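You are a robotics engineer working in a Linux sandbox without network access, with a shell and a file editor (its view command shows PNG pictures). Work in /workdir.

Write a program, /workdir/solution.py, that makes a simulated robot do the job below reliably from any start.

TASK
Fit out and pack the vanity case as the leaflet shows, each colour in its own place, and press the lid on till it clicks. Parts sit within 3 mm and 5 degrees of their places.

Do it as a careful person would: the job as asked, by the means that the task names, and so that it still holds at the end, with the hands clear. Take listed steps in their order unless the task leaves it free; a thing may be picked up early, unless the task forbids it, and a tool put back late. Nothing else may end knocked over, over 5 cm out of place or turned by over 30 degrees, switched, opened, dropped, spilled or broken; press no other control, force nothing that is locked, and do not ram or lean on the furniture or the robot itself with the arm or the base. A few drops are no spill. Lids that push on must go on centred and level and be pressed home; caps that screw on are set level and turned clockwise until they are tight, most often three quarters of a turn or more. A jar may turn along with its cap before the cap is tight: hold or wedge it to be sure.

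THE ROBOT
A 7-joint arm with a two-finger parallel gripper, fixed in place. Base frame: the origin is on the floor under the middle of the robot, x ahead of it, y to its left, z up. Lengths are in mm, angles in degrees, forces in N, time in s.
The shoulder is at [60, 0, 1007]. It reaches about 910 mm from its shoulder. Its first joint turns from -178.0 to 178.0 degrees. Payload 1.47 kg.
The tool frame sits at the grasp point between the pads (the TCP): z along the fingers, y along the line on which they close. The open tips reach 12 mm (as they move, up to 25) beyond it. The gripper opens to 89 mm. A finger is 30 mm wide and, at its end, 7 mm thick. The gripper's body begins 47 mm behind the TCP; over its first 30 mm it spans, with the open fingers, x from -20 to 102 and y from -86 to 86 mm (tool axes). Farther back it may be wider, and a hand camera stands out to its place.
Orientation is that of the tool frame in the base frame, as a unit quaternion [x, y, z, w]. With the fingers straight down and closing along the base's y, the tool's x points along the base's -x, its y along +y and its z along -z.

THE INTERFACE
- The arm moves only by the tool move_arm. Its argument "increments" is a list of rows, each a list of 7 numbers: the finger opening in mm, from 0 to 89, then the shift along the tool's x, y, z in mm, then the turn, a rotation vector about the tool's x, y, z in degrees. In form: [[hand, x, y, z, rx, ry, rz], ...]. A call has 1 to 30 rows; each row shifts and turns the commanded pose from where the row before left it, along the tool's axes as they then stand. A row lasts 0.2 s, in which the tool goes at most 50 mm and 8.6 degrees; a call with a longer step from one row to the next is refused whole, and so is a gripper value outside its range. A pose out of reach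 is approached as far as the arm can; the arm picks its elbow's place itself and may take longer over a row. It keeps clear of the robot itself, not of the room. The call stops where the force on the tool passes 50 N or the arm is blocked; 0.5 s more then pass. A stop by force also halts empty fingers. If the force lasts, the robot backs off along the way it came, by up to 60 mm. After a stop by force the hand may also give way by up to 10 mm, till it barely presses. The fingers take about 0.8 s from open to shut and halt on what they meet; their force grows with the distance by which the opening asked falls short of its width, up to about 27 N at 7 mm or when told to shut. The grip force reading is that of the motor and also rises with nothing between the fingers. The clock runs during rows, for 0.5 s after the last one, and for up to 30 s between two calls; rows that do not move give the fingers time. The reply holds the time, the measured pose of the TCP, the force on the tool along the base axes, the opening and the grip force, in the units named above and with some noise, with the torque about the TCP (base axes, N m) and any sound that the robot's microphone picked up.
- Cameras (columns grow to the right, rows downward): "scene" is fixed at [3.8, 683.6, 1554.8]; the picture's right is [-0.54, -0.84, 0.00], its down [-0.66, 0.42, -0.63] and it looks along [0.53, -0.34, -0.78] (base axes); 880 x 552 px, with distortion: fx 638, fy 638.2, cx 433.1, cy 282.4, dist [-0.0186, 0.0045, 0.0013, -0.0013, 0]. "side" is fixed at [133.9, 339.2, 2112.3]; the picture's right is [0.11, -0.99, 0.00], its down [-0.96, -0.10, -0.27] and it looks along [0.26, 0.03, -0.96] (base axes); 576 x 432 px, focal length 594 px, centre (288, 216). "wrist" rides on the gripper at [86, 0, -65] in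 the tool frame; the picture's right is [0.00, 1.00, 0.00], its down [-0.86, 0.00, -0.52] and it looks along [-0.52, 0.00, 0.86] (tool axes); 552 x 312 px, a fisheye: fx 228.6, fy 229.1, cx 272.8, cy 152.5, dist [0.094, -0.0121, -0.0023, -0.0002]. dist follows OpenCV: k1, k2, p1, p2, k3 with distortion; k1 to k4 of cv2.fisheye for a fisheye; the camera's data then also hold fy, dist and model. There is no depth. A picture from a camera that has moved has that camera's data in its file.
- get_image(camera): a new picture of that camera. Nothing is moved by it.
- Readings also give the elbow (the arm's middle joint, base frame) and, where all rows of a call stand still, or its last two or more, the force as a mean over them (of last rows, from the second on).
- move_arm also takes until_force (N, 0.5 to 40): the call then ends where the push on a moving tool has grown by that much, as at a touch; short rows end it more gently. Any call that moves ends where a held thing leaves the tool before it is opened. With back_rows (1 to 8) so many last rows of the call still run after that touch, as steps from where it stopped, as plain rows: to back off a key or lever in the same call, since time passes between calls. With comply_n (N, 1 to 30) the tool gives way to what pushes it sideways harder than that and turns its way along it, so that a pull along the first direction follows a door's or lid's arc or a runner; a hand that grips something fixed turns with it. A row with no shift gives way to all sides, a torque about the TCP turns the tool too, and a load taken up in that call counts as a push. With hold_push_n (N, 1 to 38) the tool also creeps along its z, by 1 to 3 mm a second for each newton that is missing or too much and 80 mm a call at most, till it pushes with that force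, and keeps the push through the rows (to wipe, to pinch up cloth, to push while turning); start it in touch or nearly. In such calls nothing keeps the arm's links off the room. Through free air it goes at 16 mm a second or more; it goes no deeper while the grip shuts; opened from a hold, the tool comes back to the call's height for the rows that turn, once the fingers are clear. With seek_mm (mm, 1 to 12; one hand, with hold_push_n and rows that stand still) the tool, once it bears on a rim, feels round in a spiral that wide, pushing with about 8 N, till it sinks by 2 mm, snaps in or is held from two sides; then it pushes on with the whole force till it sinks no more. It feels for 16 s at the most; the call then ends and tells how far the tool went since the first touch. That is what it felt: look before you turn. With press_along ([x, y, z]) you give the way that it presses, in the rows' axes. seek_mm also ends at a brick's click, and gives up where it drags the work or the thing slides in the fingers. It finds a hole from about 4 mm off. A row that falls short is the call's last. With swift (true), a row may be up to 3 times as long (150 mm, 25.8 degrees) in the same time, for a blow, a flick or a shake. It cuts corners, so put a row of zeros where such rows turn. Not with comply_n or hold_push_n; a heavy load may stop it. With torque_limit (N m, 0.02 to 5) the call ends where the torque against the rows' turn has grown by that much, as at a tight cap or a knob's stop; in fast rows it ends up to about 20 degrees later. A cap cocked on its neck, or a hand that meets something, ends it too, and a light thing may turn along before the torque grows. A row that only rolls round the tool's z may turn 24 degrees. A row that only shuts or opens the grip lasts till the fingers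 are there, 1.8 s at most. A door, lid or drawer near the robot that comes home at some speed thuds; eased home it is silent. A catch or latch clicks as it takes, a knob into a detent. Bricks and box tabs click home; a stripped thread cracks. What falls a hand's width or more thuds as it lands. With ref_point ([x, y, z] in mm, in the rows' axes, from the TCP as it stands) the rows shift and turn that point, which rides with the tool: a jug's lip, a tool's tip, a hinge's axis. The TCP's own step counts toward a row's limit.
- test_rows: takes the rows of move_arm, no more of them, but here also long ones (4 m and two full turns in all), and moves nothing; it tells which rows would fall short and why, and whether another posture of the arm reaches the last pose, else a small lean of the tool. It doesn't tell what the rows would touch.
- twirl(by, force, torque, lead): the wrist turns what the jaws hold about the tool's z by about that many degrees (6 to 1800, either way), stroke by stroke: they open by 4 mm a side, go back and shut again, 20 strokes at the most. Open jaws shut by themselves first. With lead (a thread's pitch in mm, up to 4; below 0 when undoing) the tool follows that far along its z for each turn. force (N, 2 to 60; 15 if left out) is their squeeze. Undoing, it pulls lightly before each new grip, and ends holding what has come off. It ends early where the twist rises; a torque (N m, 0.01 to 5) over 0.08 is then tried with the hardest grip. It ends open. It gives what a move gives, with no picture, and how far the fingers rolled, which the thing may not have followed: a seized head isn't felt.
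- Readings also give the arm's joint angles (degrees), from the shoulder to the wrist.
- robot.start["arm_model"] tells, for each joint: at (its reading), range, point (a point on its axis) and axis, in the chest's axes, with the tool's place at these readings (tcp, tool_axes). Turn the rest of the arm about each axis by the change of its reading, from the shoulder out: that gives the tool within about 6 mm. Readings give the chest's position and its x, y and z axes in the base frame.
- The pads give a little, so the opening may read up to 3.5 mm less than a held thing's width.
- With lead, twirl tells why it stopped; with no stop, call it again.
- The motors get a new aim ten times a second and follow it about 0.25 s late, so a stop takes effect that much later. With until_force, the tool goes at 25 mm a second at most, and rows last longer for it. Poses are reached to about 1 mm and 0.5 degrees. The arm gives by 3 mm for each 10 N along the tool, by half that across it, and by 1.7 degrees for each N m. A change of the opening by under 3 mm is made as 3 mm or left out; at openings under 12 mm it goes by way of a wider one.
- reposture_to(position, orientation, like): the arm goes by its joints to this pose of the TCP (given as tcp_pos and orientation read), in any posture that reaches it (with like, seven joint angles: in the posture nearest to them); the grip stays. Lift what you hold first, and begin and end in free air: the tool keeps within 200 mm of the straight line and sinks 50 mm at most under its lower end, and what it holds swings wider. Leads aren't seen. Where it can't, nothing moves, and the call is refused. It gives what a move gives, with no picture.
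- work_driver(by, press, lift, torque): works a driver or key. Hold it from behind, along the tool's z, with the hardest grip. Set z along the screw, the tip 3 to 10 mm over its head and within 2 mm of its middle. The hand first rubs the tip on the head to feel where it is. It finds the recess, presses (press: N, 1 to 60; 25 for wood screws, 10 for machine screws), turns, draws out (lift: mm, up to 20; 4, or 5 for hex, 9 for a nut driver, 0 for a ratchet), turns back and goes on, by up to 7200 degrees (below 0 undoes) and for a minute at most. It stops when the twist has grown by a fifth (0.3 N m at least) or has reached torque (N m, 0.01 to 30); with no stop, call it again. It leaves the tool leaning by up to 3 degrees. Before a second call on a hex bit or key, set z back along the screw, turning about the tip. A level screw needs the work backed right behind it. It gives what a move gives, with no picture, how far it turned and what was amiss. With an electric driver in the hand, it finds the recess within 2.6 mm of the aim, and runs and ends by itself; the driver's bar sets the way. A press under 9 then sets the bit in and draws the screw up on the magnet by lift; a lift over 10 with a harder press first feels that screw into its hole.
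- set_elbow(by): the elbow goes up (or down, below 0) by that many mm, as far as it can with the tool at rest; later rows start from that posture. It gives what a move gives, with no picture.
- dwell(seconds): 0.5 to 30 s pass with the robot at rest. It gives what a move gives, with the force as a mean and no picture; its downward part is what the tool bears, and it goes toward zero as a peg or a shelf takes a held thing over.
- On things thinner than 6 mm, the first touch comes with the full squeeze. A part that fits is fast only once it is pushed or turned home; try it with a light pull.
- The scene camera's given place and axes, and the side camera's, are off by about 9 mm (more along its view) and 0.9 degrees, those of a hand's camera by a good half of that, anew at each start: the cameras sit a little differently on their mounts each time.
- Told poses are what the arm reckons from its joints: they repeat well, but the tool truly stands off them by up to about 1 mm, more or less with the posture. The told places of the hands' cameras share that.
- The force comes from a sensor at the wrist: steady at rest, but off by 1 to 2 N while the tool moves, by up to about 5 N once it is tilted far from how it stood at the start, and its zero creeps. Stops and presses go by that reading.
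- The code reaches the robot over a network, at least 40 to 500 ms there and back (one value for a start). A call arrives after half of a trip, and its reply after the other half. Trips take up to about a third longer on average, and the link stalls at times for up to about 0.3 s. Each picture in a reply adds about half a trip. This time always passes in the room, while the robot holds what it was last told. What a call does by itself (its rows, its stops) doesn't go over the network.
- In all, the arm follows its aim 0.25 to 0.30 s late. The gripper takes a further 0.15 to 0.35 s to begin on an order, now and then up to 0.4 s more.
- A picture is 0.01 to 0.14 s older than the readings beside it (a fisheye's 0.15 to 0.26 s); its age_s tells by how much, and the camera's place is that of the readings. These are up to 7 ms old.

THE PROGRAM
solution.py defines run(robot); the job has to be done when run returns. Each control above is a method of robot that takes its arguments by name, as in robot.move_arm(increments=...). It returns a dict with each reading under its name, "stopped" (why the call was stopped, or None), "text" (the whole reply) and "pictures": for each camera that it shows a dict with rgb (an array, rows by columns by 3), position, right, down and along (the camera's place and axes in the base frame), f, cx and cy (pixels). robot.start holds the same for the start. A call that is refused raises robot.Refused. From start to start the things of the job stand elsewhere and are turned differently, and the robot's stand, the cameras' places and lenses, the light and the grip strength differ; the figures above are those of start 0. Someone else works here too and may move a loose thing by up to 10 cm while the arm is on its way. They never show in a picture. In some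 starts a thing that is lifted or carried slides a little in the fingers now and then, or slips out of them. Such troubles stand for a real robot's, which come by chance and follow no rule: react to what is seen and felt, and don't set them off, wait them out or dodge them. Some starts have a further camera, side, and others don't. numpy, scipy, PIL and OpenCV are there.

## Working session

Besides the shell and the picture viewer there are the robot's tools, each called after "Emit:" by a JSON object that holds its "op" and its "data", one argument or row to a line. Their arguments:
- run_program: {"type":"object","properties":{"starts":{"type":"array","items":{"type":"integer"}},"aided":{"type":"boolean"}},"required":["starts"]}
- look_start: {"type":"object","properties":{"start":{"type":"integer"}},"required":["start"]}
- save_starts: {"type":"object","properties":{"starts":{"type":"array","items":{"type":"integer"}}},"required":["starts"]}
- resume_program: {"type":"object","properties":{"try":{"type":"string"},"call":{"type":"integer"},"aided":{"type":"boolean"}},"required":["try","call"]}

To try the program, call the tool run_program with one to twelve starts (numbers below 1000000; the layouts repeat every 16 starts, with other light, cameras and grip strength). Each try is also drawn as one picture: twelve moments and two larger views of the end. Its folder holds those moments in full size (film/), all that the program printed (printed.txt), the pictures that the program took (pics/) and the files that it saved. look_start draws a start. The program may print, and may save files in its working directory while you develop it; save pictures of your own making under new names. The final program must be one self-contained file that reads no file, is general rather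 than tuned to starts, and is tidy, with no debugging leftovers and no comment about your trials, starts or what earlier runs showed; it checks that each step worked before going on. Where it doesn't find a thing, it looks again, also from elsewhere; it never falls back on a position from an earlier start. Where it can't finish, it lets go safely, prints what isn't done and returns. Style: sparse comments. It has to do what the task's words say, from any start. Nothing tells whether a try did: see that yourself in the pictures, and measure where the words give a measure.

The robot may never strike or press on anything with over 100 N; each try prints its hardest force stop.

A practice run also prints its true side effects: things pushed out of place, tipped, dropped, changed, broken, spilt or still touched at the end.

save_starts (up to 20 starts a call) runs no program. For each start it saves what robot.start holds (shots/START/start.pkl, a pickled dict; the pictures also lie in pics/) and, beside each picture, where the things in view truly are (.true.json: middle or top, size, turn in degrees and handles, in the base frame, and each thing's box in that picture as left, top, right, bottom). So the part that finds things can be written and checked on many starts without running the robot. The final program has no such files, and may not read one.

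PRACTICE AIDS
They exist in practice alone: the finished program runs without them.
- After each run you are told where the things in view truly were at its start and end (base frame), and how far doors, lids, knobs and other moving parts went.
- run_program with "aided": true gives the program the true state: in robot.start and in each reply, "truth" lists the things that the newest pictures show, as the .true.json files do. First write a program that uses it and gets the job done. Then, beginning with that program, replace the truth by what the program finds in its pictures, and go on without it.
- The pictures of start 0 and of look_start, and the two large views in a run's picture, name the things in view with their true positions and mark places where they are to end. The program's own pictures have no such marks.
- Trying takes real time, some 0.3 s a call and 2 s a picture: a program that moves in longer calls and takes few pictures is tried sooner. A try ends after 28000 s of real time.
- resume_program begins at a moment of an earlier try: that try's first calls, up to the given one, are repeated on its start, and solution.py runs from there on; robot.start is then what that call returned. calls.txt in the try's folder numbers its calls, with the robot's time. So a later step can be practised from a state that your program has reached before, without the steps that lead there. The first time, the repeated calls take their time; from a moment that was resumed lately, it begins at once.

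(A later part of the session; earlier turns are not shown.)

```bash
cd /workdir; cat src/b3_search.py src/c_arm.py
```

```text
class Appearance:
    """Points on a thing's paints and edges, for scoring many poses at once."""

    def __init__(self, thing):
        solid, random = thing.solid, np.random.default_rng(0)
        P, N, area, piece = solid.skin(np.clip(thing.size.max() / 25, 3, 6))
        bare = solid.distances(P + 0.4 * N).min(1) > 0.1
        self.skins = {}
        for paint in sorted(set(solid.paint)):
            which = random.permutation(np.flatnonzero(bare & (solid.paint[piece] == paint)))[:70]
            self.skins[paint] = np.float32(P[which]), np.float32(N[which]), np.float32(area[which])
        P, tangent, a, b, _ = solid.creases(4)
        which = random.permutation(np.flatnonzero(solid.distances(P + 0.5 * (a + b)).min(1) > 0.2))[:130]
        self.creases = [np.float32(column[which]) for column in (P, tangent, a, b)]

    def scores(self, R, p, views):
        """How well colours and edges agree, for poses with axes R and origins p."""
        turn, p = np.float32(R.transpose(0, 2, 1)), np.float32(p)[:, None]
        shares = np.array([0.4 if paint in PALE else 1.0 for paint in self.skins])
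        total = np.zeros(len(p))
        for view in views:
            eye = (np.float32(view.eye) - p) @ np.float32(R)
            for share, (paint, (P, N, area)) in zip(shares / shares.sum(), self.skins.items()):
                uv = view.project(P @ turn + p)
                weight = np.maximum((unit(eye - P) * N).sum(2), 0) * area * sample(view.open(), uv, nearest=True)
                total += share * (weight * sample(view.likeness(paint), uv)).sum(1) / (weight.sum(1) + 0.04 * area.sum())
            P, tangent, a, b = self.creases
            uv = view.project(P @ turn + p)
            run = unit(view.project((P + tangent) @ turn + p) - uv)
            weight = (np.maximum(((eye - P) * a).sum(2), ((eye - P) * b).sum(2)) > 0) * sample(view.open(), uv, nearest=True)
            grain = sample(view.grain(), uv)
            match = grain[..., 0] * (run[..., 1] ** 2 - run[..., 0] ** 2) - 2 * grain[..., 1] * run[..., 0] * run[..., 1]
            total += (2.0 if shares.max() < 1 else 1.3) * (weight * match).sum(1) / (weight.sum(1) + 10)
        return total / max(len(views), 1)

    def score(self, T, views):
        return self.scores(T[None, :3, :3], T[None, :3, 3], views)[0]


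appearance = functools.cache(Appearance)


def best_views(views, point, count):
    """The views that show a point from nearest and most nearly above."""
    def cost(view):
        d = view.eye - point
        return np.linalg.norm(d) + np.hypot(d[0], d[1]) * 0.5
    return sorted((view for view in views if view.shows(point)), key=cost)[:count]


def breed(thing, R, p, views, random, rounds=(1, 0.7, 0.5, 0.3), count=120):
    """The best pose after scattering new ones about the best so far, less widely in each round."""
    turn = np.degrees(7 / thing.size.max()) * np.array({"case": Z, "divider": (4, 1, 1)}.get(thing.kind, 1))
    shift = (10, 2.5, 2.5) if thing.kind == "divider" else 2.5
    score = appearance(thing).scores(R, p, views)
    for scale in rounds:
        elite = np.argsort(-score)[:12]
        parent = random.choice(elite, count)
        spin = R[parent] @ Rotation.from_rotvec(random.normal(0, scale, (count, 3)) * turn, degrees=True).as_matrix()
        moved = p[parent] + (R[parent] - spin) @ thing.middle + np.einsum("kij,kj->ki", spin, random.normal(0, scale, (count, 3)) * shift)
        R, p = np.concatenate([R[elite], spin]), np.concatenate([p[elite], moved])
        score = np.concatenate([score[elite], appearance(thing).scores(spin, moved, views)])
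    return pose(p[score.argmax()], R[score.argmax()])


def guess_case(case, views):
    """Rough poses for the case at the large pink patches of some views, each with its score, the likeliest first."""
    random, guesses, count = np.random.default_rng(0), [], 1500
    for view in views:
        mask = cv2.morphologyEx(np.uint8(view.likeness("pink") > 0.3) & view.open(), cv2.MORPH_OPEN, np.ones((7, 7)))
        _, labels, stats, _ = cv2.connectedComponentsWithStats(mask)
        for k in np.argsort(-stats[1:, 4])[:3] + 1:
            if stats[k, 4] < 500:
                continue
            pixels = np.argwhere(labels == k)[:, ::-1]
            rays = view.rays(pixels[random.integers(len(pixels), size=(count, 3))].mean(1))
            level = random.uniform(*WORK_HEIGHTS, count)
            p = view.eye + rays * ((level + 40 - view.eye[2]) / np.minimum(rays[:, 2], -0.1))[:, None] - 40 * Z
            R = Rotation.from_euler("Z", random.uniform(0, 180, (count, 1)), degrees=True).as_matrix()
            seeing = [v for v in views if v is view or v.shows(np.median(p, axis=0))]
            T = breed(case, R, p, seeing, random, (4, 4, 3, 2, 2, 1, 1, 0.5), 200)
            filled = sample(mask, view.project(apply(T, box(95, 60, (69, 70)).skin(15)[0])), nearest=True).mean()
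            guesses.append((filled * appearance(case).score(T, seeing), T))
    return sorted(guesses, key=lambda guess: -guess[0])


class Search:
    """Finds a thing anywhere in some views: poses are drawn at patches of its colours, bred and fitted."""

    def __init__(self, thing, views, world, bench):
        self.thing, self.views, self.world, self.bench = thing, views, world, bench
        self.random = np.random.default_rng(len(views))

    def patches(self):
        """Groups of rays through patches of the thing's colours that nothing known accounts for."""
        groups, level = [], self.bench[2, 3] + self.thing.size[2] * 0.7
        for view, paint in itertools.product(self.views, self.thing.keys):
            mask = np.uint8(view.likeness(paint) > 0.4) & view.open()
            if paint in PALE:
                mask &= (view.standing_out(0, 45 if paint == "silver" else 80) > 0.25) & (view.tones[..., 0] > -0.1)
            alike = (paint, "paper", "wood", *(PALE if paint in PALE else ("yellow",) if paint == "gold" else ()))
            _, labels, stats, middles = cv2.connectedComponentsWithStats(mask)
            points = view.on_level(middles[1:], level)
            local = apply(inv(self.bench), points)
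            area = stats[1:, 4] * (np.linalg.norm(points - view.eye, axis=1) / view.focal[0]) ** 2
            for k in np.flatnonzero((area > 25) & (area < 2.5 * np.prod(np.sort(self.thing.size)[1:])) & (stats[1:, 4] > 5)
                                    & (np.abs(local[:, 0]) < 560) & (np.abs(local[:, 1] + 70) < 250)):
                pixels = np.argwhere(labels == k + 1)[:, ::-1]
                rays = view.rays(pixels[self.random.integers(len(pixels), size=30)])
                rays = rays[~np.isin(self.world.paint[self.world.cast(view.eye, rays, -1.5)[1]], alike)]
                if len(rays) < 12:
                    continue
                group = next((g for g in groups if np.linalg.norm(g[0] - points[k]) < 30), None)
                if group is None:
                    group = (points[k], [])
                    groups.append(group)
                group[1].append((view, paint, rays))
        return sorted(groups, key=lambda group: -len(group[1]))[:24]

    def resting(self, over, count):
        """Ways in which the thing might lie, turned over by some angle."""
        kind, random = self.thing.kind, self.random
        heading = random.uniform(-180, 180, count)
        if kind == "divider" and not over:
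            heading[::2] = bearing(self.bench[:3, 0]) + 90.0 * (random.random(len(heading[::2])) < 0.3)
        limit = {"lipstick": 18, "compact": 20, "lid": 5, "tray": 4, "divider": over / 12}.get(kind, 0)
        roll = over + random.normal(0, 22, count) * (kind == "divider" and over > 0) * (random.random(count) < 0.6)
        lean = random.normal(0, 1, (count, 3)) * [1, 1, 0] * limit * (random.random((count, 1)) < 0.4)
        return (Rotation.from_rotvec(lean, degrees=True)
                * Rotation.from_euler("ZX", np.column_stack([heading, roll]), degrees=True)).as_matrix()

    def grounds(self, point):
        """The heights of what a thing near a point might rest on, the lowest first."""
        above = point + 300 * Z + np.vstack([np.zeros((3, 3)), 22 * circle(22, 25)])
        ground = [p[2] - self.world.cast(p, -Z[None])[0][0] for p in above]
        if self.thing.size[0] > 100 and np.all(np.abs(apply(inv(self.bench), point)[:2]) < (150, 115)):
            ground += [self.bench[2, 3] + RIM] * 5
        return np.sort(np.clip(ground, self.bench[2, 3] - BOARD_HEIGHT, self.bench[2, 3] + 90))

    def draw(self, R, grounds, sources):
        """Origins for axes R that put the thing on some ground and its colour on some ray."""
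        height = self.random.choice(grounds, len(R)) - (R[:, 2] @ self.thing.corners[::3].T).min(1)
        p = np.zeros((len(R), 3))
        for k, (view, paint, rays) in enumerate(sources):
            part = slice(k, None, len(sources))
            P, N, _ = appearance(self.thing).skins[paint]
            facing = R[part, 2] @ N.T + self.random.random((len(R[part]), len(N)))
            anchor = np.einsum("kij,kj->ki", R[part], P[facing.argmax(1)])
            ray = rays[self.random.integers(len(rays), size=len(anchor))]
            p[part] = view.eye + ray * ((height[part] + anchor[:, 2] - view.eye[2]) / ray[:, 2])[:, None] - anchor
        return p

    def rate(self, T, views, give=(20, 20, 20, 10, 10, 10)):
        """The fit that starts at T, with a merit from its edges, its colours and how it rests."""
        thing = self.thing
        fit = Fit(thing, T, views, self.world, give, reaches=(2.5, 1.5, 1, 1))
        gap = self.world.distances(apply(fit.T, np.vstack([thing.corners[::2], thing.middle]))).min()
        distance = min((np.linalg.norm(view.eye - thing.centre(fit.T)) for view in views), default=0)
        fit.merit = fit.quality + appearance(thing).score(fit.T, views) / 2 - 0.08 * max(abs(gap) - 2.5, 0) - max(distance - 400, 0) / 300
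        return fit

    def notch_darkness(self, T, views):
        """The long divider is notched from above, the short ones from below."""
        notches, heights = ((-35, 35), range(24, 38, 2)) if self.thing.size[0] > 200 else ((0,), range(4, 18, 2))
        points = np.array([[[(x + aside, 0, z) for aside in (-7, 7, -1, 0, 1)] for z in heights] for x in notches])
        light = np.array([sample(view.tones, view.project(apply(T, points)))[..., 0] for view in views])
        return np.sum(light[..., :2].mean(-1) - light[..., 2:].min(-1)) if views else 0.0

    def better_way_round(self, fit, views):
        thing = self.thing
        if thing.kind == "divider" and angle_between(fit.T[:3, 2], Z) > 30:
            fit.T = max(fit.T, fit.T @ turned(np.eye(4), 180 * X, thing.middle), key=lambda T: self.notch_darkness(T, views))
            fit.merit -= 0.5 * (self.notch_darkness(fit.T, views) < 3)
        if thing.kind not in ("lipstick", "tray", "pot"):
            return fit
        axis = fit.T[:3, 2] if thing.kind == "tray" else np.cross(fit.T[:3, 2 if thing.round else 0], [0.01, 0, 1])
        other = self.rate(turned(fit.T, 180 * unit(axis), thing.centre(fit.T)), views)
        return max(fit, other, key=lambda f: f.merit)

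    def run(self, effort=1):
        """The likeliest fits, the best first."""
        thing, starts, fits = self.thing, [], []
        large = thing.size.max() > 100
        for point, sources in self.patches():
            views, grounds = best_views(self.views, point, 3), self.grounds(point)
            for share, over in itertools.product(range(effort), {0, LYING.get(thing.kind, 0)}):
                R = self.resting(over, 500 if large else 250)
                p = self.draw(R, grounds[:len(grounds) // (share + 1)], sources)
                free = self.world.distances(p + R @ thing.middle).min(1) > thing.size.min() / 2 - 6
                score = appearance(thing).scores(R, p, views[:2]) * (free | large)
                elite = np.argsort(-score)[:40]
                starts.append((score.max(), R[elite], p[elite], views))
        bred = [breed(thing, R, p, views, self.random) for _, R, p, views in sorted(starts, key=lambda s: -s[0])[:4 * effort]]
        if thing.T is not None:
            bred.append(breed(thing, thing.T[None, :3, :3], thing.T[None, :3, 3], best_views(self.views, thing.centre(), 3),
                              self.random, (3, 2, 2, 1.5, 1, 0.7, 0.5, 0.3)))
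        for T in bred:
            views = best_views(self.views, thing.centre(T), 3)
            fits.append(self.better_way_round(self.rate(T, views), views))
        return sorted(fits, key=lambda fit: -fit.merit)


# ---------------------------------------------------------------- the arm

SHOULDER_TO_WRIST, WRIST_OFFSET, WRIST_TO_TCP = 648.0, 76.0, 247.0
GIVE, GIVE_IN_TURN = np.array([0.2, 0.2, 0.4]), 1.2
CAMERA = pose([86, 0, -65], np.column_stack([Y, unit(np.array([-0.856, 0, -0.517])), unit(np.array([-0.517, 0, 0.856]))]))


class Arm:
    def __init__(self, robot):
        self.robot = robot
        model = robot.start["arm_model"]
        chest = pose(robot.start["chest position"], np.array(robot.start["chest axes"]).T)
        self.shoulder = apply(chest, model["point"][0])
        self.opening = 89.0
        self.heard = ""
        self.read(robot.start)
        self.aim = self.T

    def read(self, reply):
        self.reply = reply
        self.T = pose(reply["tcp_pos"], Rotation.from_quat(reply["orientation"]).as_matrix())
        self.width = reply["grip_width"]
        self.force = np.array(reply["contact_force"], float)
        self.moment = np.array(reply["moment"], float)
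        self.heard += str(reply.get("heard") or "")

    def slack(self, T):
        """Roughly how far inside the arm's reach a pose lies."""
        d = T[:3, 3] - WRIST_TO_TCP * T[:3, 2] - self.shoulder
        along = d @ T[:3, 2]
        across = np.linalg.norm(d - along * T[:3, 2])
        return SHOULDER_TO_WRIST - np.hypot(along, across - WRIST_OFFSET)

    def within_reach(self, T, about=None, slack=8.0):
        """T, leant about a point just as far as the arm needs to reach it."""
        about = T[:3, 3] if about is None else about
        axis = unit(np.cross(about - self.shoulder, Z))
        for _ in range(100):
            if self.slack(T) >= slack:
                break
            T = turned(T, 0.5 * axis, about)
        return T

    def outward(self, p):
        return bearing(p - self.shoulder)

    def twist(self, T, near=0.0):
        """The tool's heading from the outward direction; of its equals the one closest to near."""
        return near + wrap(heading_of(T) - self.outward(T[:3, 3]) - near)

    def present_twist(self):
        return self.twist(self.T, -self.reply["joint angles"][6])

    def path(self, A, twist_a, B, twist_b, step, turn, ease=True):
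        """Poses along the straight line from A to B, with the heading wound from one twist to the other."""
        heading, lean_a, lean_b = heading_of(A), swing(-Z, A[:3, 2]), swing(-Z, B[:3, 2])
        spin = twist_b - twist_a + wrap(self.outward(B[:3, 3]) - self.outward(A[:3, 3]))
        shift = B[:3, 3] - A[:3, 3]
        rows = max(np.linalg.norm(shift) / step, np.hypot(abs(spin), np.linalg.norm(lean_b - lean_a)) * 1.08 / turn)
        count = int(rows) + 1
        speed = np.ones(count)
        if ease and rows > 0.5:
            speed = np.concatenate([[0.3, 0.7], np.ones(count - 1), [0.7, 0.3]])
        return [pose(A[:3, 3] + s * shift, rot(lean_a + s * (lean_b - lean_a)) @ downward(heading + s * spin))
                for s in np.cumsum(speed) / speed.sum()]

    def rows(self, poses):
        steps = [inv(a) @ b for a, b in zip([self.aim] + poses, poses)]
        return [[float(x) for x in (self.opening, *d[:3, 3], *rotvec(d))] for d in steps]

    def route(self, goals, step, turn, ease=True):
        """Poses through goals, each a pose or a pose with its twist."""
        A, twist_a, poses = self.aim, self.twist(self.aim, self.present_twist()), []
        for goal in goals:
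            B, twist_b = goal if isinstance(goal, tuple) else (goal, self.twist(goal, twist_a))
            poses += self.path(A, twist_a, B, twist_b, step, turn, ease)
            A, twist_a = B, twist_b
        return poses

    def can_follow(self, goals):
        for turn in (30, 60, 120):
            rows = self.rows(self.route(goals, 2000, turn, ease=False))
            if len(rows) <= 30:
                break
        try:
            text = self.robot.test_rows(increments=rows)["text"]
            if "every row is in reach" not in text: note("test", text[:300], np.array(self.reply["joint angles"]))  #D
            return "every row is in reach" in text
        except self.robot.Refused:
            return False

    def move(self, *goals, step=40.0, turn=8.0, ease=True, **options):
        """Goes through the goals and comes to rest. Returns why it stopped short, or None."""
        poses = self.route(goals, step, turn, ease)
        rows = self.rows(poses + poses[-1:] * 2)
        for first in range(0, len(rows), 30):
            self.read(self.robot.move_arm(increments=rows[first:first + 30], **options))
            stopped = self.reply["stopped"] or ("out of reach" if "out of reach" in self.reply["text"] else None)
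            if stopped:
                self.wait()
                self.aim = self.T
                return stopped
        miss = inv(poses[-1]) @ self.T
        pressing = np.linalg.norm(self.force) > 7
        share = 1.0 if "hold_push_n" in options else 0.0 if pressing else 1.0 if np.linalg.norm(miss[:3, 3]) > 6 else 0.25
        self.aim = poses[-1] @ pose(share * miss[:3, 3], rot(share * rotvec(miss)))
        return None

    def go(self, *goals, **options):
        stopped = self.move(*goals, **options)
        if stopped:
            raise Trouble(f"the arm stopped: {stopped}")

    def bear(self, push, force, moment):
        """Moves the aim by what the arm gives, till it pushes straight down that much harder than at some readings."""
        for _ in range(4):
            excess, R = self.force - force - push * Z, self.T[:3, :3]
            if np.linalg.norm(excess) < 2.5:
                break
            yielded = turned(self.aim, GIVE_IN_TURN * (self.moment - moment), self.aim[:3, 3])
            self.go(shifted(yielded, R @ (GIVE * (excess @ R))), step=1.5, ease=False)
            note("bear", self.force, self.moment, self.heard)  #D

    def seek(self, force, width):
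        """Bears down and feels round for a way in."""
        self.read(self.robot.move_arm(increments=[[self.opening] + [0.0] * 6] * 5, hold_push_n=force, seek_mm=width,
                                      press_along=[float(x) for x in -self.T[2, :3]]))
        note("seek", self.reply["stopped"], self.force)  #D
        self.wait()
        self.aim = self.T

    def contorted(self):
        """True if the wrist or the upper arm has rolled over, which costs reach."""
        joints = self.reply["joint angles"]
        return abs(joints[4]) > 100 or abs(joints[2]) > 100

    def straighten(self, height):
        """Swings into the plain posture, high over the bench."""
        heading = self.outward(self.T[:3, 3])
        self.read(self.robot.reposture_to(position=[float(x) for x in self.shoulder * [1, 1, 0] + rot(Z * heading) @ (450, 0, height)],
                                          orientation=[float(x) for x in Rotation.from_matrix(downward(heading)).as_quat()],
                                          like=[float(heading), -10.0, 0.0, 100.0, 0.0, 90.0, 0.0]))
        self.wait()
        self.aim = self.T
        note("straightened", np.array(self.reply["joint angles"]))  #D

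    def wait(self, seconds=0.5):
        self.read(self.robot.dwell(seconds=seconds))

    def grip(self, opening):
        self.opening = float(np.clip(opening, 0, 89))
        self.read(self.robot.move_arm(increments=[[self.opening] + [0.0] * 6] * 2))
```

```bash
cd /workdir; cat src/d_plan.py src/e_scene.py
```

```text
# ---------------------------------------------------------------- choosing grips

NEVER = float("inf")


class Grip:
    """The tool's pose on a thing, which it pinches at a point that lies depth behind the fingertips.
    On a thin thing the tips graze what it lies on."""

    def __init__(self, at, depth, width, heading, pitch=0.0, roll=0.0, cost=0.0, grazes=False):
        R = downward(heading, 0, roll) @ rot(Y * pitch)
        self.T = pose(at + (depth - fingertip(width)) * R[:, 2], R)
        self.pinch, self.width, self.cost, self.grazes = (fingertip(width) - depth) * Z, width, cost, grazes


def both_ways(*values):
    return sorted({s * value for value in values for s in (-1, 1)})


def end_grips(length, depth):
    """Grips on the two ends of a round thing that lies."""
    return [Grip((0, 0, length / 2), depth, length, heading, 0, roll, cost=3) for heading in (0, 180) for roll in (-90, 90)]


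def edge_grips(thing):
    """Grips across a fallen divider, which reach just past its lower edge. If it lies much askew in them,
    the squeeze stands it up, which is harmless only while its top edge is the higher one."""
    end, tipped = thing.size[0] / 2 - 5, np.degrees(np.arctan2(-thing.T[2, 2], abs(thing.T[2, 1])))
    grips = []
    askews = (np.clip(tipped, -32, 17), 0) if abs(tipped) > 8 else (tipped,)
    for askew, x, pitch, side in itertools.product(askews, np.linspace(-end, end, 13), both_ways(0, 8, 16), (-1, 1)):
        depth = max(1.5, 20 * np.sin(np.radians(abs(askew)))) - 15 * np.sin(np.radians(abs(pitch)))
        if abs(x - 15 * np.sign(pitch)) <= end:
            grips.append(Grip((x, 0, 20), depth, 40, 0, pitch, side * (90 + askew), abs(x) / 30 + abs(pitch) / 5, grazes=True))
    return grips


def grips_for(thing):
    leans, slants, steep = both_ways(0, 6, 12, 18, 25), both_ways(32, 40), both_ways(35, 45, 55, 90)
    if thing.kind == "divider":
        faces = [Grip((x, 0, z), depth, 3, 0, pitch, cost=cost + abs(x) / 40 + (x / 60) ** 4)
                 for z, depth, cost in ((28, 12, 0), (35, 12, 1), (35, 5, 2.4))
                 for x in both_ways(0, 22, 44, 62, 80) if abs(x) < thing.size[0] / 2 - 22 for pitch in leans]
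        return [grip for grip in faces if grip.pinch[2] < 18] + edge_grips(thing) if thing.fallen() else faces
    if thing.kind == "bottle":
        return ([Grip((0, 0, 42), 9, 16, 0, pitch) for pitch in leans + steep] + [Grip((0, 0, 14), 5, 32, 0, p, cost=1) for p in (-90, 90)]
                + [Grip((0, 0, 15), depth, 32, 0, pitch, cost=cost) for depth, cost in ((2, 1), (-1, 2)) for pitch in both_ways(45, 52, 59)]
                + end_grips(54, 2))
    if thing.kind == "pot":
        return ([Grip((0, 0, z), depth, 40, 0, pitch, cost=cost)
                 for z, depth, cost in ((33, 9, 0), (39, 9, 0.4), (43, 6, 1.5), (45, 3, 5)) for pitch in leans]
                + [Grip((0, 0, 34), 8, 40, 0, pitch) for pitch in steep]
                + [Grip((0, 0, 16), 6, 40, 0, pitch, cost=1) for pitch in both_ways(125, 135, 145)] + end_grips(48, 6))
    if thing.kind == "compact":
        return [Grip((0, 0, z), 4, 56, 0, pitch, cost=cost) for z, cost in ((10, 0), (12, 1), (14.5, 2.5)) for pitch in leans + slants]
    if thing.kind == "lipstick":
        return [Grip((0, 0, z), 4, width, heading + flip, pitch, cost=cost + extra)
                for z, cost in ((8, 0), (12, 0.3), (15, 2), (17.5, 4)) for width, heading, extra in ((20, 0, 0), (74, 90, 1.5))
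                for flip in (0, 180) for pitch in leans]
    if thing.kind == "tray":
        return [Grip((0, 0, 26), 8, 8, heading, pitch) for heading in (-90, 90) for pitch in leans + slants]
    return [Grip((0, 0, 62), 9, 12, 0, pitch, roll) for pitch in leans + slants for roll in leans + slants]


def equivalents(thing, T):
    """Poses that serve as well as T, each with a cost. A lipstick may be taken or left tipped on an edge."""
    if thing.kind == "lipstick":
        return [(T @ turned(pose(abs(tip) / 6.5 * Z), tip * X, 14 * Z), (tip / 4.5) ** 2) for tip in both_ways(0, 6, 12)]
    spins = range(0, 360, 15) if thing.round else (0,) if thing.kind == "tray" else (0, 180)
    return [(T @ pose(R=rot(Z * spin)), 0.0) for spin in spins]


def upmost(thing, T):
    """The same pose of a symmetric thing, with its axes turned as nearly upward as they go."""
    if thing.round:
        return T @ pose(R=rot(Z * bearing(T[2]))) if angle_between(T[:3, 2], Z) > 8 else T
    if thing.kind == "lipstick":
        return max((T @ turned(np.eye(4), a * X, thing.middle) for a in (0, 90, 180, 270)), key=lambda A: A[2, 2])
    return T


def raised(thing):
    """A fallen divider's pose once a finger under its top edge has tipped it up a little."""
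    T = thing.T
    lack, side = 30 - np.degrees(np.arctan2(T[2, 2], abs(T[2, 1]))), np.sign(T[2, 1])
    return T @ turned(np.eye(4), -side * lack * X, -1.5 * side * Y) if thing.kind == "divider" and lack > 0 else T


def entry(thing, grip, tool, opening):
    """Where the open fingers pass a thing: lower than the pick if one of them has to get under a fallen divider."""
    drop = (apply(thing.T, 40 * Z) - apply(raised(thing), 40 * Z)) * (grip.width == 3)
    up = tool[:3, 1] * np.sign(tool[2, 1])
    return shifted(tool, drop + up * min(-drop @ up, opening / 2 - 4.5))


def motion_between(thing, A, B):
    """The motion that takes a thing from one pose to another, without a round thing's spin."""
    if not thing.round:
        return B @ inv(A)
    return shifted(turned(np.eye(4), swing(A[:3, 2], B[:3, 2]), thing.centre(A)), thing.centre(B) - thing.centre(A))


@functools.cache
def hand_points(opening):
    """Points on each finger and on the rest of the hand, with the margin that each group needs."""
    hand = hand_solid(opening)
    finger = (np.abs(hand.middle[:, 0]) < 1) & (hand.middle[:, 2] > -15)
    groups = [(hand[finger & (s * hand.middle[:, 1] > 0)], 3, 0.5) for s in (-1, 1)] + [(hand[~finger], 10, 4.0)]
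    found = []
    for solid, spacing, margin in groups:
        P = np.vstack([solid.skin(spacing)[0], solid.creases(spacing)[0]])
        found.append((P[solid.distances(P).min(1) > -0.1], margin))
    return found


def clearance(T, opening, world):
    gap = 10.0
    for points, margin in hand_points(opening):
        points = apply(T, points)
        near = world.near(points, gap + margin)
        if len(near):
            gap = min(gap, near.distances(points).min() - margin)
    return gap


def way_out(T):
    """The way up along which the pads slide past a thing."""
    return unit(Z - T[2, 1] * T[:3, 1])


class Stop:
    """One end of a move: where the thing is, the tool on it, and how wide the fingers open there."""

    def __init__(self, T, grip, cost):
        self.T, self.tool, self.cost, self.opening = T, T @ grip.T, cost, None


class Planner:
    def __init__(self, arm, thing, world):
        self.arm, self.thing, self.world = arm, thing, world
        self.refused = []

    def strain(self, T):
        """What a pose of the tool costs the arm."""
        slack, lean = self.arm.slack(T), angle_between(T[:3, 2], -Z)
        if slack < 4 or lean > 62 or abs(T[2, 1]) > 0.88:
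            return NEVER
        twist = abs(self.arm.twist(T))
        if twist > 140 or any(np.linalg.norm(T[:3, 3] - A[:3, 3]) < 20 and np.linalg.norm(rotvec(T @ inv(A))) < 20 for A in self.refused):
            return NEVER
        wrist = np.linalg.norm((T[:3, 3] - WRIST_TO_TCP * T[:3, 2] - self.arm.shoulder)[:2])
        return (max(25 - slack, 0) / 12) ** 2 + (max(twist - 80, 0) / 45) ** 2 + (lean / 25) ** 2 + (max(320 - wrist, 0) / 50) ** 2

    def crowding(self, T, grip, picking):
        """What the nearness of other things costs, and the opening that does best."""
        width = grip.width
        if grip.grazes:
            if picking and clearance(shifted(T, 2.2 * way_out(T)), width + 3, self.world) < 0.6:
                return NEVER, None
            T = shifted(T, 5 * way_out(T))
        if not picking and self.thing.kind in ("lipstick", "compact"):
            T = shifted(T, 4.5 * Z)  # The fingers may come to rest on the tray a moment before the thing does.
        closed = clearance(T, width, self.world)
        world = self.world + self.thing.solid.at(self.thing.T) if picking else self.world
        steps = (0,) if abs(T[2, 1]) < 0.05 and not picking else (0, 15, 30)
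        best = NEVER, None
        for extra, cost in ((18, 0), (28, 0.1), (12, 0.1), (7, 0.3), (4, 3))[2 * grip.grazes:] if picking else ((9, 0), (4, 0.4)):
            if closed < 0.6 or cost + max(6 / closed - 1, 0) >= best[0]:
                break
            opening = int(np.clip(width + extra, 14, 89))
            passing = entry(self.thing, grip, T, opening) if picking else T
            gap = min(closed, *(clearance(shifted(passing, step * way_out(T)), opening, world) for step in steps))
            if gap >= 0.6:
                best = min(best, (cost + max(6 / gap - 1, 0), opening), key=lambda option: option[0])
        return best

    def stops(self, grip, poses):
        found = [Stop(T, grip, cost + self.strain(T @ grip.T)) for T, cost in poses]
        return sorted((stop for stop in found if stop.cost < NEVER), key=lambda stop: stop.cost)

    def best_stop(self, grip, stops, picking, limit=NEVER):
        best = None
        for stop in stops:
            if stop.cost >= limit:
                break
            cost, stop.opening = self.crowding(stop.tool, grip, picking)
            stop.cost += cost
            if stop.cost < limit:
                best, limit = stop, stop.cost
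        return best

    def picks(self, grip):
        thing = self.thing
        return self.stops(grip, equivalents(thing, raised(thing) if grip.width == 3 else upmost(thing, thing.T)))

    def least_pick_cost(self, scooping=False):
        least = NEVER
        for grip in grips_for(self.thing):
            pick = not (scooping and grip.grazes) and self.best_stop(grip, self.picks(grip), True, least - grip.cost)
            least = grip.cost + pick.cost if pick else least
        return least

    def least_put_cost(self, goals):
        """What the best grip and put would cost if the thing could be picked up in any way."""
        least = NEVER
        for grip in grips_for(self.thing):
            put = self.best_stop(grip, self.stops(grip, goals), False, least - grip.cost)
            least = grip.cost + put.cost if put else least
        return least

    def best(self, goals, put_limit=NEVER):
        """The cheapest grip with its pick and its put, for a move to one of the goals (poses with costs)."""
        thing, options, best, limit = self.thing, [], None, NEVER
        for grip in grips_for(thing):
            picks = self.picks(grip)
            puts = self.stops(grip, goals) if picks else []
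            if puts:
                options.append((grip.cost + picks[0].cost + puts[0].cost, grip, picks, puts))
        for least, grip, picks, puts in sorted(options, key=lambda option: option[0]):
            if least >= limit:
                break
            pick = self.best_stop(grip, picks, True, limit - grip.cost - puts[0].cost)
            put = pick and self.best_stop(grip, puts, False, min(limit - pick.cost, put_limit) - grip.cost)
            if put:
                best, limit = (grip, pick, put), grip.cost + pick.cost + put.cost
        note("plan", limit, best and (best[0].cost, best[1].cost, best[2].cost, best[1].opening, best[2].opening))  #D
        return best

    def best_halt(self, places, goals):
        """The like for a move to one of some places, if possible one from which a goal can be reached."""
        first = plan = self.best(places)
        for _ in range(12):
            if not plan or self.supposing(plan[2].T).best(goals):
                break
            places = [(T, cost) for T, cost in places if mismatch(self.thing, T, plan[2].T) > 5]
            plan = self.best(places)
        return plan or first

    def best_nudge(self, goal):
        """The like for a move so short that the hand keeps its hold and its heading."""
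        best, limit = None, NEVER
        source = upmost(self.thing, self.thing.T)
        motion = motion_between(self.thing, source, goal)
        for grip in grips_for(self.thing):
            pick = self.best_stop(grip, self.stops(grip, equivalents(self.thing, source)), True, limit - grip.cost)
            put = pick and self.best_stop(grip, self.stops(grip, [(motion @ pick.T, 0)]), False)
            if put:
                best, limit = (grip, pick, put), grip.cost + pick.cost
        note("nudge", limit)  #D
        return best

    def halts(self, bench):
        """Poses with costs in which the thing could be set down on the board."""
        kind = self.thing.kind
        return self.free_places(bench, [(rot(Z * heading), abs(wrap(heading) if kind != "lid" else wrap(2 * heading) / 2) / 60)
                                        for heading in ((0,) if self.thing.round else range(0, 360, 45))])

    def lying_halts(self, bench):
        """The like for a round thing that is to stay on its side, in places where it can be stood up from."""
        thing = self.thing
        ways = [(rot(Z * heading) @ rot(Y * LYING[thing.kind]), 0) for heading in range(0, 360, 45)]
        upright, found = self.halts(bench), []
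        for T, cost in sorted(self.free_places(bench, ways, spun=False), key=lambda place: place[1]):
            plan = len(found) < 8 and mismatch(thing, T, thing.T) > 40 and self.supposing(T).best(upright)
            if plan:
                found.append((T, cost + sum(step.cost for step in plan)))
        return [(T, cost) for place, cost in found for T, _ in equivalents(thing, place)]

    def corner_halts(self, case):
        """The like for a fallen divider: flat on a corner of the case, where a finger gets under its top edge."""
        found = []
        for x, y, heading in itertools.product((-96, 96), (-61, 61), range(-180, 1, 45)):
            T = case @ pose((x, y, RIM + 1.5), rot(Z * heading)) @ pose(-20 * X, np.column_stack([Y, Z, X]))
            found.append((self.supposing(T).least_pick_cost(scooping=True), T))
        return [(shifted(A @ turned(pose(), tip * X, 20 * Z), abs(tip) / 3 * Z), cost + abs(tip) / 2)
                for cost, T in found
                for A, _ in equivalents(self.thing, T) for tip in both_ways(0, 7)]

    def supposing(self, T):
        """A planner for the time when the thing lies at T."""
        later = copy.copy(self.thing)
        later.T = T
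        return Planner(self.arm, later, self.world)

    def obstacles(self):
        return self.world[~np.isin(self.world.paint, ("board", "table"))]

    def best_push(self, bench):
        """A pose for the shut fingers behind the thing, and a shift that brings it where it can be gripped."""
        thing, obstacles = self.thing, self.obstacles()
        points = apply(thing.T, thing.corners)
        if thing.round:
            headings = bearing(thing.T[:3, 2]) + np.arange(0, 360, 180 if thing.fallen() else 30)
< truncated lines 296-353 >
...--------------------------------------------------- keeping track of things

FOUND, STILL_THERE, SEATED, GONE = 0.85, 0.7, 0.6, 0.4
PLAIN = {"divider": 1.7}
SURVEY = [(330, -70), (220, -200), (110, -70), (0, -200), (-110, -70), (-220, -200), (-330, -70)]
SECOND_SURVEY = [(-420, -200), (-330, 20), (-280, -140), (-120, -230), (0, 0), (120, -230), (280, -140), (330, 20), (400, -200)]


class Scene:
    def __init__(self, arm):
        self.arm = arm
        self.case = Thing("case", "case", case_solid(), ["pink"], None)
        self.things = list(leaflet_steps())
        self.tray = next(thing for thing in self.things if thing.kind == "tray")
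        self.bench = self.fixtures = self.cast = None
        self.error = np.zeros(6)

    def world(self, *without):
        return union([self.fixtures] + [thing.solid.at(thing.T) for thing in [self.case, *self.things]
                                        if thing.T is not None and thing not in without])

    def overhead(self, T, load=None):
        """T, raised till the hand and the points that it carries pass over everything."""
        points = np.vstack([group[::5] for group, _ in hand_points(60)] + ([] if load is None else [load[1]]))
        level = WORK_HEIGHTS[1] + 120 if self.case.T is None else (20 if load is None else 30) + max(
            apply(thing.T, thing.corners)[:, 2].max() for thing in [self.case, *self.things]
            if thing.T is not None and (load is None or thing is not load[0]))
        for _ in range(2):
            T = self.arm.within_reach(shifted(T, max(level - apply(T, points)[:, 2].min(), 0) * Z))
        return T

    def unwind(self):
        arm = self.arm
        if arm.contorted():
            note("contorted", np.array(arm.reply["joint angles"]))  #D
            arm.move(arm.within_reach(shifted(self.overhead(arm.aim), 80 * Z)), step=25, turn=4)
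            arm.straighten(WORK_HEIGHTS[1] + 280)

    def travel(self, goal, load=None, opening=None):
        """Goes up, and across to above the goal."""
        arm = self.arm
        if load is None:
            self.unwind()
        start, end = self.overhead(arm.aim, load), self.overhead(goal, load)
        speed = dict(step=40, turn=8) if load is None else dict(step=22, turn=5.5)
        if start[2, 3] > arm.aim[2, 3] + 3:
            arm.go(start, step=speed["step"] * 0.6, turn=4)
        if opening is not None:
            arm.opening = opening
        arm.go((end, arm.twist(end)), **speed)

    def picture(self):
        view = View(self.arm.robot.get_image(camera="wrist")["pictures"]["wrist"], self.arm.T, self.arm.width)
        view.mount(self.error)
        view.balance(self.cast)
        keep(self, view)  #D
        return view

    def look_from(self, eye, heading, pitch, roll=0.0):
        R = downward(heading, pitch, roll)
        try:
            self.travel(pose(eye - R @ CAMERA[:3, 3], R), opening=0.0)
        except Trouble as trouble:
            if "out of reach" not in str(trouble):
                raise
        return self.picture()

    def survey(self, spots, height=290):
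        return [self.look_from(apply(self.bench, (x, y, height)), bearing(self.bench[:3, 1]), 31) for x, y in spots]

    def close_views(self, point, offsets=((-50, 30), (50, -20)), height=180):
        heading = bearing(self.bench[:3, 1])
        return [self.look_from(point + self.bench[:3, :3] @ (x, y, height), heading, 25, -x / 5) for x, y in offsets]

    def find_case(self):
        """Finds the case, and from it the hand camera's true mounting and colour cast."""
        arm, case = self.arm, self.case
        views = [View(picture, *((arm.T, arm.width) if camera == "wrist" else ()))
                 for camera, picture in arm.robot.start["pictures"].items()]
        spots = [T[:3, 3] for _, T in guess_case(case, views) if np.linalg.norm(T[:2, 3] - arm.shoulder[:2]) < 850][:3]
        spots += [arm.shoulder * [1, 1, 0] + rot(Z * a) @ (600, 0, np.mean(WORK_HEIGHTS)) for a in (35, 65, 0, -35, -65)]
        for spot in spots:
            case.T = None
            heading = arm.outward(spot)
            view = self.look_from(spot + rot(Z * heading) @ (-50, 0, 330), heading, 25)
            for score, T in guess_case(case, [view])[:1]:
                note("case guess", score)  #D
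                if score > 0.8 and self.measure_case(T, view):
                    return
        raise Trouble("the case was not found")

    def measure_case(self, T, view):
        case = self.case
        case.T = T if T[:3, 1] @ (T[:3, 3] - self.arm.shoulder) > 0 else T @ pose(R=rot(Z * 180))
        views = [view] + [self.look_from(apply(case.T, eye), bearing(case.T[:3, 0]) + heading, pitch, roll)
                          for eye, heading, pitch, roll in (((-60, -70, 260), 180, 20, -15), ((0, 20, 230), 90, 10, 0),
                                                            ((60, -70, 260), 0, 20, 15))]
        error, quality = calibrate(case, views, bench_solid().at(case.T), np.zeros(6), (10, 8, 6, 4, 2.5, 1.5, 1, 1))
        note("calibrated", error, quality, case.T[:3, 3])  #D
        if quality > 0.5:
            self.error, self.bench, self.fixtures, self.first_views = error, case.T, bench_solid().at(case.T), views
        return quality > 0.5

    def take_stock(self):
        views = self.first_views + self.survey(SURVEY)
        self.error, _ = calibrate(self.case, views, self.fixtures, self.error, (2.5, 1.5, 1, 1))
        self.bench, self.fixtures = self.case.T, bench_solid().at(self.case.T)
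        self.cast = np.median([view.cast for view in views], axis=0)
        for view in views:
            view.balance(self.cast)
        order = ["divider", "pot", "bottle", "lid", "tray", "compact", "orange", "black", "silver"]
        wanted = sorted(self.things, key=lambda thing: next(k for k, word in enumerate(order) if word in thing.name))
        wanted = [thing for thing in wanted if not self.locate(thing, views)]
        if wanted:
            views += self.survey(SECOND_SURVEY, 230)
            for thing in wanted:
                self.locate(thing, views, effort=2)
        self.tell_black_from_silver(views)

    def tell_black_from_silver(self, views):
        pair = [thing for thing in self.things if thing.name.split()[0] in ("black", "silver") and thing.T is not None]
        tops = [apply(upmost(thing, thing.T), [(x, 0, 20) for x in (-28, -15, 10, 28)]) for thing in pair]
        light = [np.median([sample(view.tones, view.project(top))[:, 0] for view in best_views(views, top[2], 4)] or [0]) for top in tops]
        note("silver, black", np.array(light))  #D
        if len(pair) == 2 and light[0] < light[1] - 0.1:
            pair[0].T, pair[1].T = pair[1].T, pair[0].T

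    def locate(self, thing, views, effort=1, least=FOUND):
        """Searches the views for a thing. True if it was found."""
        search = Search(thing, views, self.world(thing), self.bench)
        starts = [] if thing.T is None else [thing.T]
        if thing.kind == "divider":
            x, y, _ = HOLDERS[thing.name.split()[0]]
            starts.append(self.bench @ pose((x, y, 0)))
        fits = [search.rate(T, best_views(views, thing.centre(T), 4), give=(5, 5, 2, 2, 2, 5)) for T in starts]
        if not any(fit.merit > (1.1 if thing.T is None else PLAIN.get(thing.kind, 1.1)) for fit in fits):
            fits += search.run(effort)
        twins = [other for other in self.things if other is not thing and other.kind == thing.kind and not other.lost]
        fits = [fit for fit in fits if all(np.linalg.norm(other.centre() - thing.centre(fit.T)) > 10 for other in twins)]
        best = max(fits, key=lambda fit: fit.merit, default=None)
        note("locate", thing.name, np.array(sorted(fit.merit for fit in fits)[::-1][:3]), best and truth_error(self, thing, best.T))  #D
        thing.lost = best is None or best.merit < least
        if not thing.lost:
            thing.T = best.T
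        return not thing.lost

    def find(self, thing, near=None):
        """Looks for a thing about a point, then all over the bench."""
        views, least = [], 1.3 if thing.kind == "divider" else FOUND
        if near is not None:
            x, y, _ = apply(inv(self.bench), near)
            near = apply(self.bench, (np.clip(x, -420, 420), np.clip(y, -260, 80), 30))
            for offsets, height in ((((-50, 30), (50, -20)), 180), (((90, 50), (0, -80), (-90, -30)), 220)):
                views += self.close_views(near, offsets, height)
                if self.locate(thing, views, 2, least):
                    return
        for spots, height, demand in ((SURVEY, 290, least), (SECOND_SURVEY, 230, FOUND)):
            views += self.survey(spots, height)
            if self.locate(thing, views, 3, demand):
                return
        raise Trouble(f"the {thing.name} was not found")

    def recheck(self, thing, view, least):
        """False if the view shows that the thing has left its place. Refines that place otherwise."""
        fit = Search(thing, [view], self.world(thing), self.bench).rate(thing.T, [view], give=(3, 3, 0.2, 0.2, 0.2, 4))
        shift = mismatch(thing, fit.T, thing.T)
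        if least > GONE or fit.merit < 0.6:  #D
            note("recheck", thing.name, fit.merit, fit.quality, fit.count, shift, truth_error(self, thing, fit.T))  #D
        if least > GONE and fit.merit > least and shift < 4:
            thing.T = fit.T
            return True
        return least <= GONE and (fit.count < 25 or fit.merit > least)

    def neighbours_moved(self, point, view, busy):
        """Marks as lost what no longer stands near a point. True if there is any such thing."""
        moved = [thing for thing in self.things
                 if thing is not busy and thing.T is not None and not thing.done and not thing.lost
                 and np.linalg.norm(thing.centre() - point) < 150 + thing.size.max() / 2
                 and self.in_plain_sight(thing, view, busy) and not self.recheck(thing, view, GONE)]
        for thing in moved:
            thing.lost = True
        return moved

    def in_plain_sight(self, thing, view, busy):
        points = apply(thing.T, thing.corners[::max(1, len(thing.corners) // 30)])
        depth = self.world(thing).cast(view.eye, unit(points - view.eye))[0]
        seen = (depth > np.linalg.norm(points - view.eye, axis=1) - 3) & (sample(view.open(), view.project(points), nearest=True) > 0)
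        return seen.mean() > 0.8

    def refit_case(self, views, play=2.0):
        """Follows the case and all that it holds, by the tray once that is in, and lines the views up with it."""
        guide = self.tray if self.tray.done else self.case
        world = self.world(guide)
        fits = [Fit(guide, guide.T, [view], world, give=(play, play, 1, 0.08, 0.08, play / 3)) for view in views]
        good = [(view, fit) for view, fit in zip(views, fits) if fit.quality > 0.5 and fit.count > 30]
        if good:
            local = [inv(guide.T) @ fit.T for _, fit in good]
            T = guide.T @ pose(np.mean([A[:3, 3] for A in local], 0) * [1, 1, 0], rot(np.mean([rotvec(A) for A in local], 0) * Z))
        else:
            fit = Fit(guide, guide.T, views, world, reaches=(12, 10, 8, 6, 4, 2.5, 1.5, 1, 1))
            T = fit.T if fit.quality > 0.6 and fit.count > 120 else guide.T
            note("case loose", fit.quality, fit.count)  #D
        motion = T @ inv(guide.T)
        for thing in [self.case, *(thing for thing in self.things if thing.done)]:
            thing.T = motion @ thing.T
        for view, fit in good:
            view.move(T @ inv(fit.T))
        note("case", min(f.quality for f in fits), min(f.count for f in fits), (inv(self.bench) @ self.case.T)[:3, 3], rotvec(inv(self.bench) @ self.case.T)[2])  #D

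    def home(self, thing):
        """A thing's place, which follows the tray's play for what lies on it, and half of that for the lid."""
        T = self.case.T
        if self.tray.done and thing is not self.tray:
            play = inv(T) @ self.tray.T @ inv(self.tray.place)
            share = 0.5 if thing.kind == "lid" else 1.0
            T = T @ pose(share * play[:3, 3] * [1, 1, 0], rot(share * rotvec(play) * Z))
        return T @ thing.place

    def nearest_home(self, thing):
        """Of the poses that count as a thing's place, the one that it is closest to."""
        return min((T for T, cost in equivalents(thing, self.home(thing)) if not cost),
                   key=lambda T: mismatch(thing, T, upmost(thing, thing.T), whole=True))

    def misplacement(self, thing):
        """How far a thing is from its place, in mm and in degrees."""
        T, place = upmost(thing, thing.T), self.nearest_home(thing)
        angle = angle_between(T[:3, 2], place[:3, 2]) if thing.round else np.linalg.norm(rotvec(T @ inv(place)))
        return np.linalg.norm(thing.centre(T) - thing.centre(place)), angle

    def fit_at_home(self, thing, views):
        """The fit of a thing that rests in or near its place."""
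        world, start = self.world(thing), self.nearest_home(thing)
        give = {"divider": (1, 3, 3, 0.1, 2, 2), "tray": (3, 3, 3, 1.5, 1.5, 2), "lid": (3, 3, 3, 1.5, 1.5, 2),
                "compact": (3, 3, 2, 3, 3, 1)}.get(thing.kind, (5, 5, 0.2, 0.1, 0.1, 5))
        steps = [(0, 0, 0)] + ([] if thing.snug else [(4, 0, 0), (-4, 0, 0), (0, 4, 0), (0, -4, 0)])
        first, *others = (Fit(thing, start @ pose(step), views, world, give, axes=start[:3, :3]) for step in steps)
        return max([first] + [fit for fit in others if fit.quality > first.quality + 0.05], key=lambda fit: fit.quality)

    def inspect(self, thing):
        """Measures where a thing that was just put into the case has come to lie."""
        views = self.close_views(thing.centre())
        self.refit_case(views)
        fit = self.fit_at_home(thing, views)
        looks = appearance(thing).score(fit.T, views)
        thing.T, thing.lost = fit.T, fit.quality + looks / 2 < SEATED
        note("inspect", thing.name, fit.quality, fit.quality + looks / 2, fit.count,  #D
             (inv(self.home(thing)) @ fit.T)[:3, 3], np.array(self.misplacement(thing)), truth_error(self, thing, fit.T))  #D

    def audit(self, things):
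        """Looks once more at things that are about to be covered, and marks any that has left its place."""
        views = self.close_views(apply(self.case.T, (0, 0, RIM)), ((-60, 25), (0, -30), (60, 25)), 150)
        self.refit_case(views)
        for thing in things:
            fit = self.fit_at_home(thing, best_views(views, thing.centre(), 2))
            merit = fit.quality + appearance(thing).score(fit.T, best_views(views, thing.centre(), 2)) / 2
            note("audit", thing.name, merit, mismatch(thing, fit.T, thing.T), (inv(self.home(thing)) @ fit.T)[:3, 3])  #D
            if merit < SEATED or mismatch(thing, fit.T, thing.T) > 2.5:
                thing.done = False
                self.inspect(thing)
```

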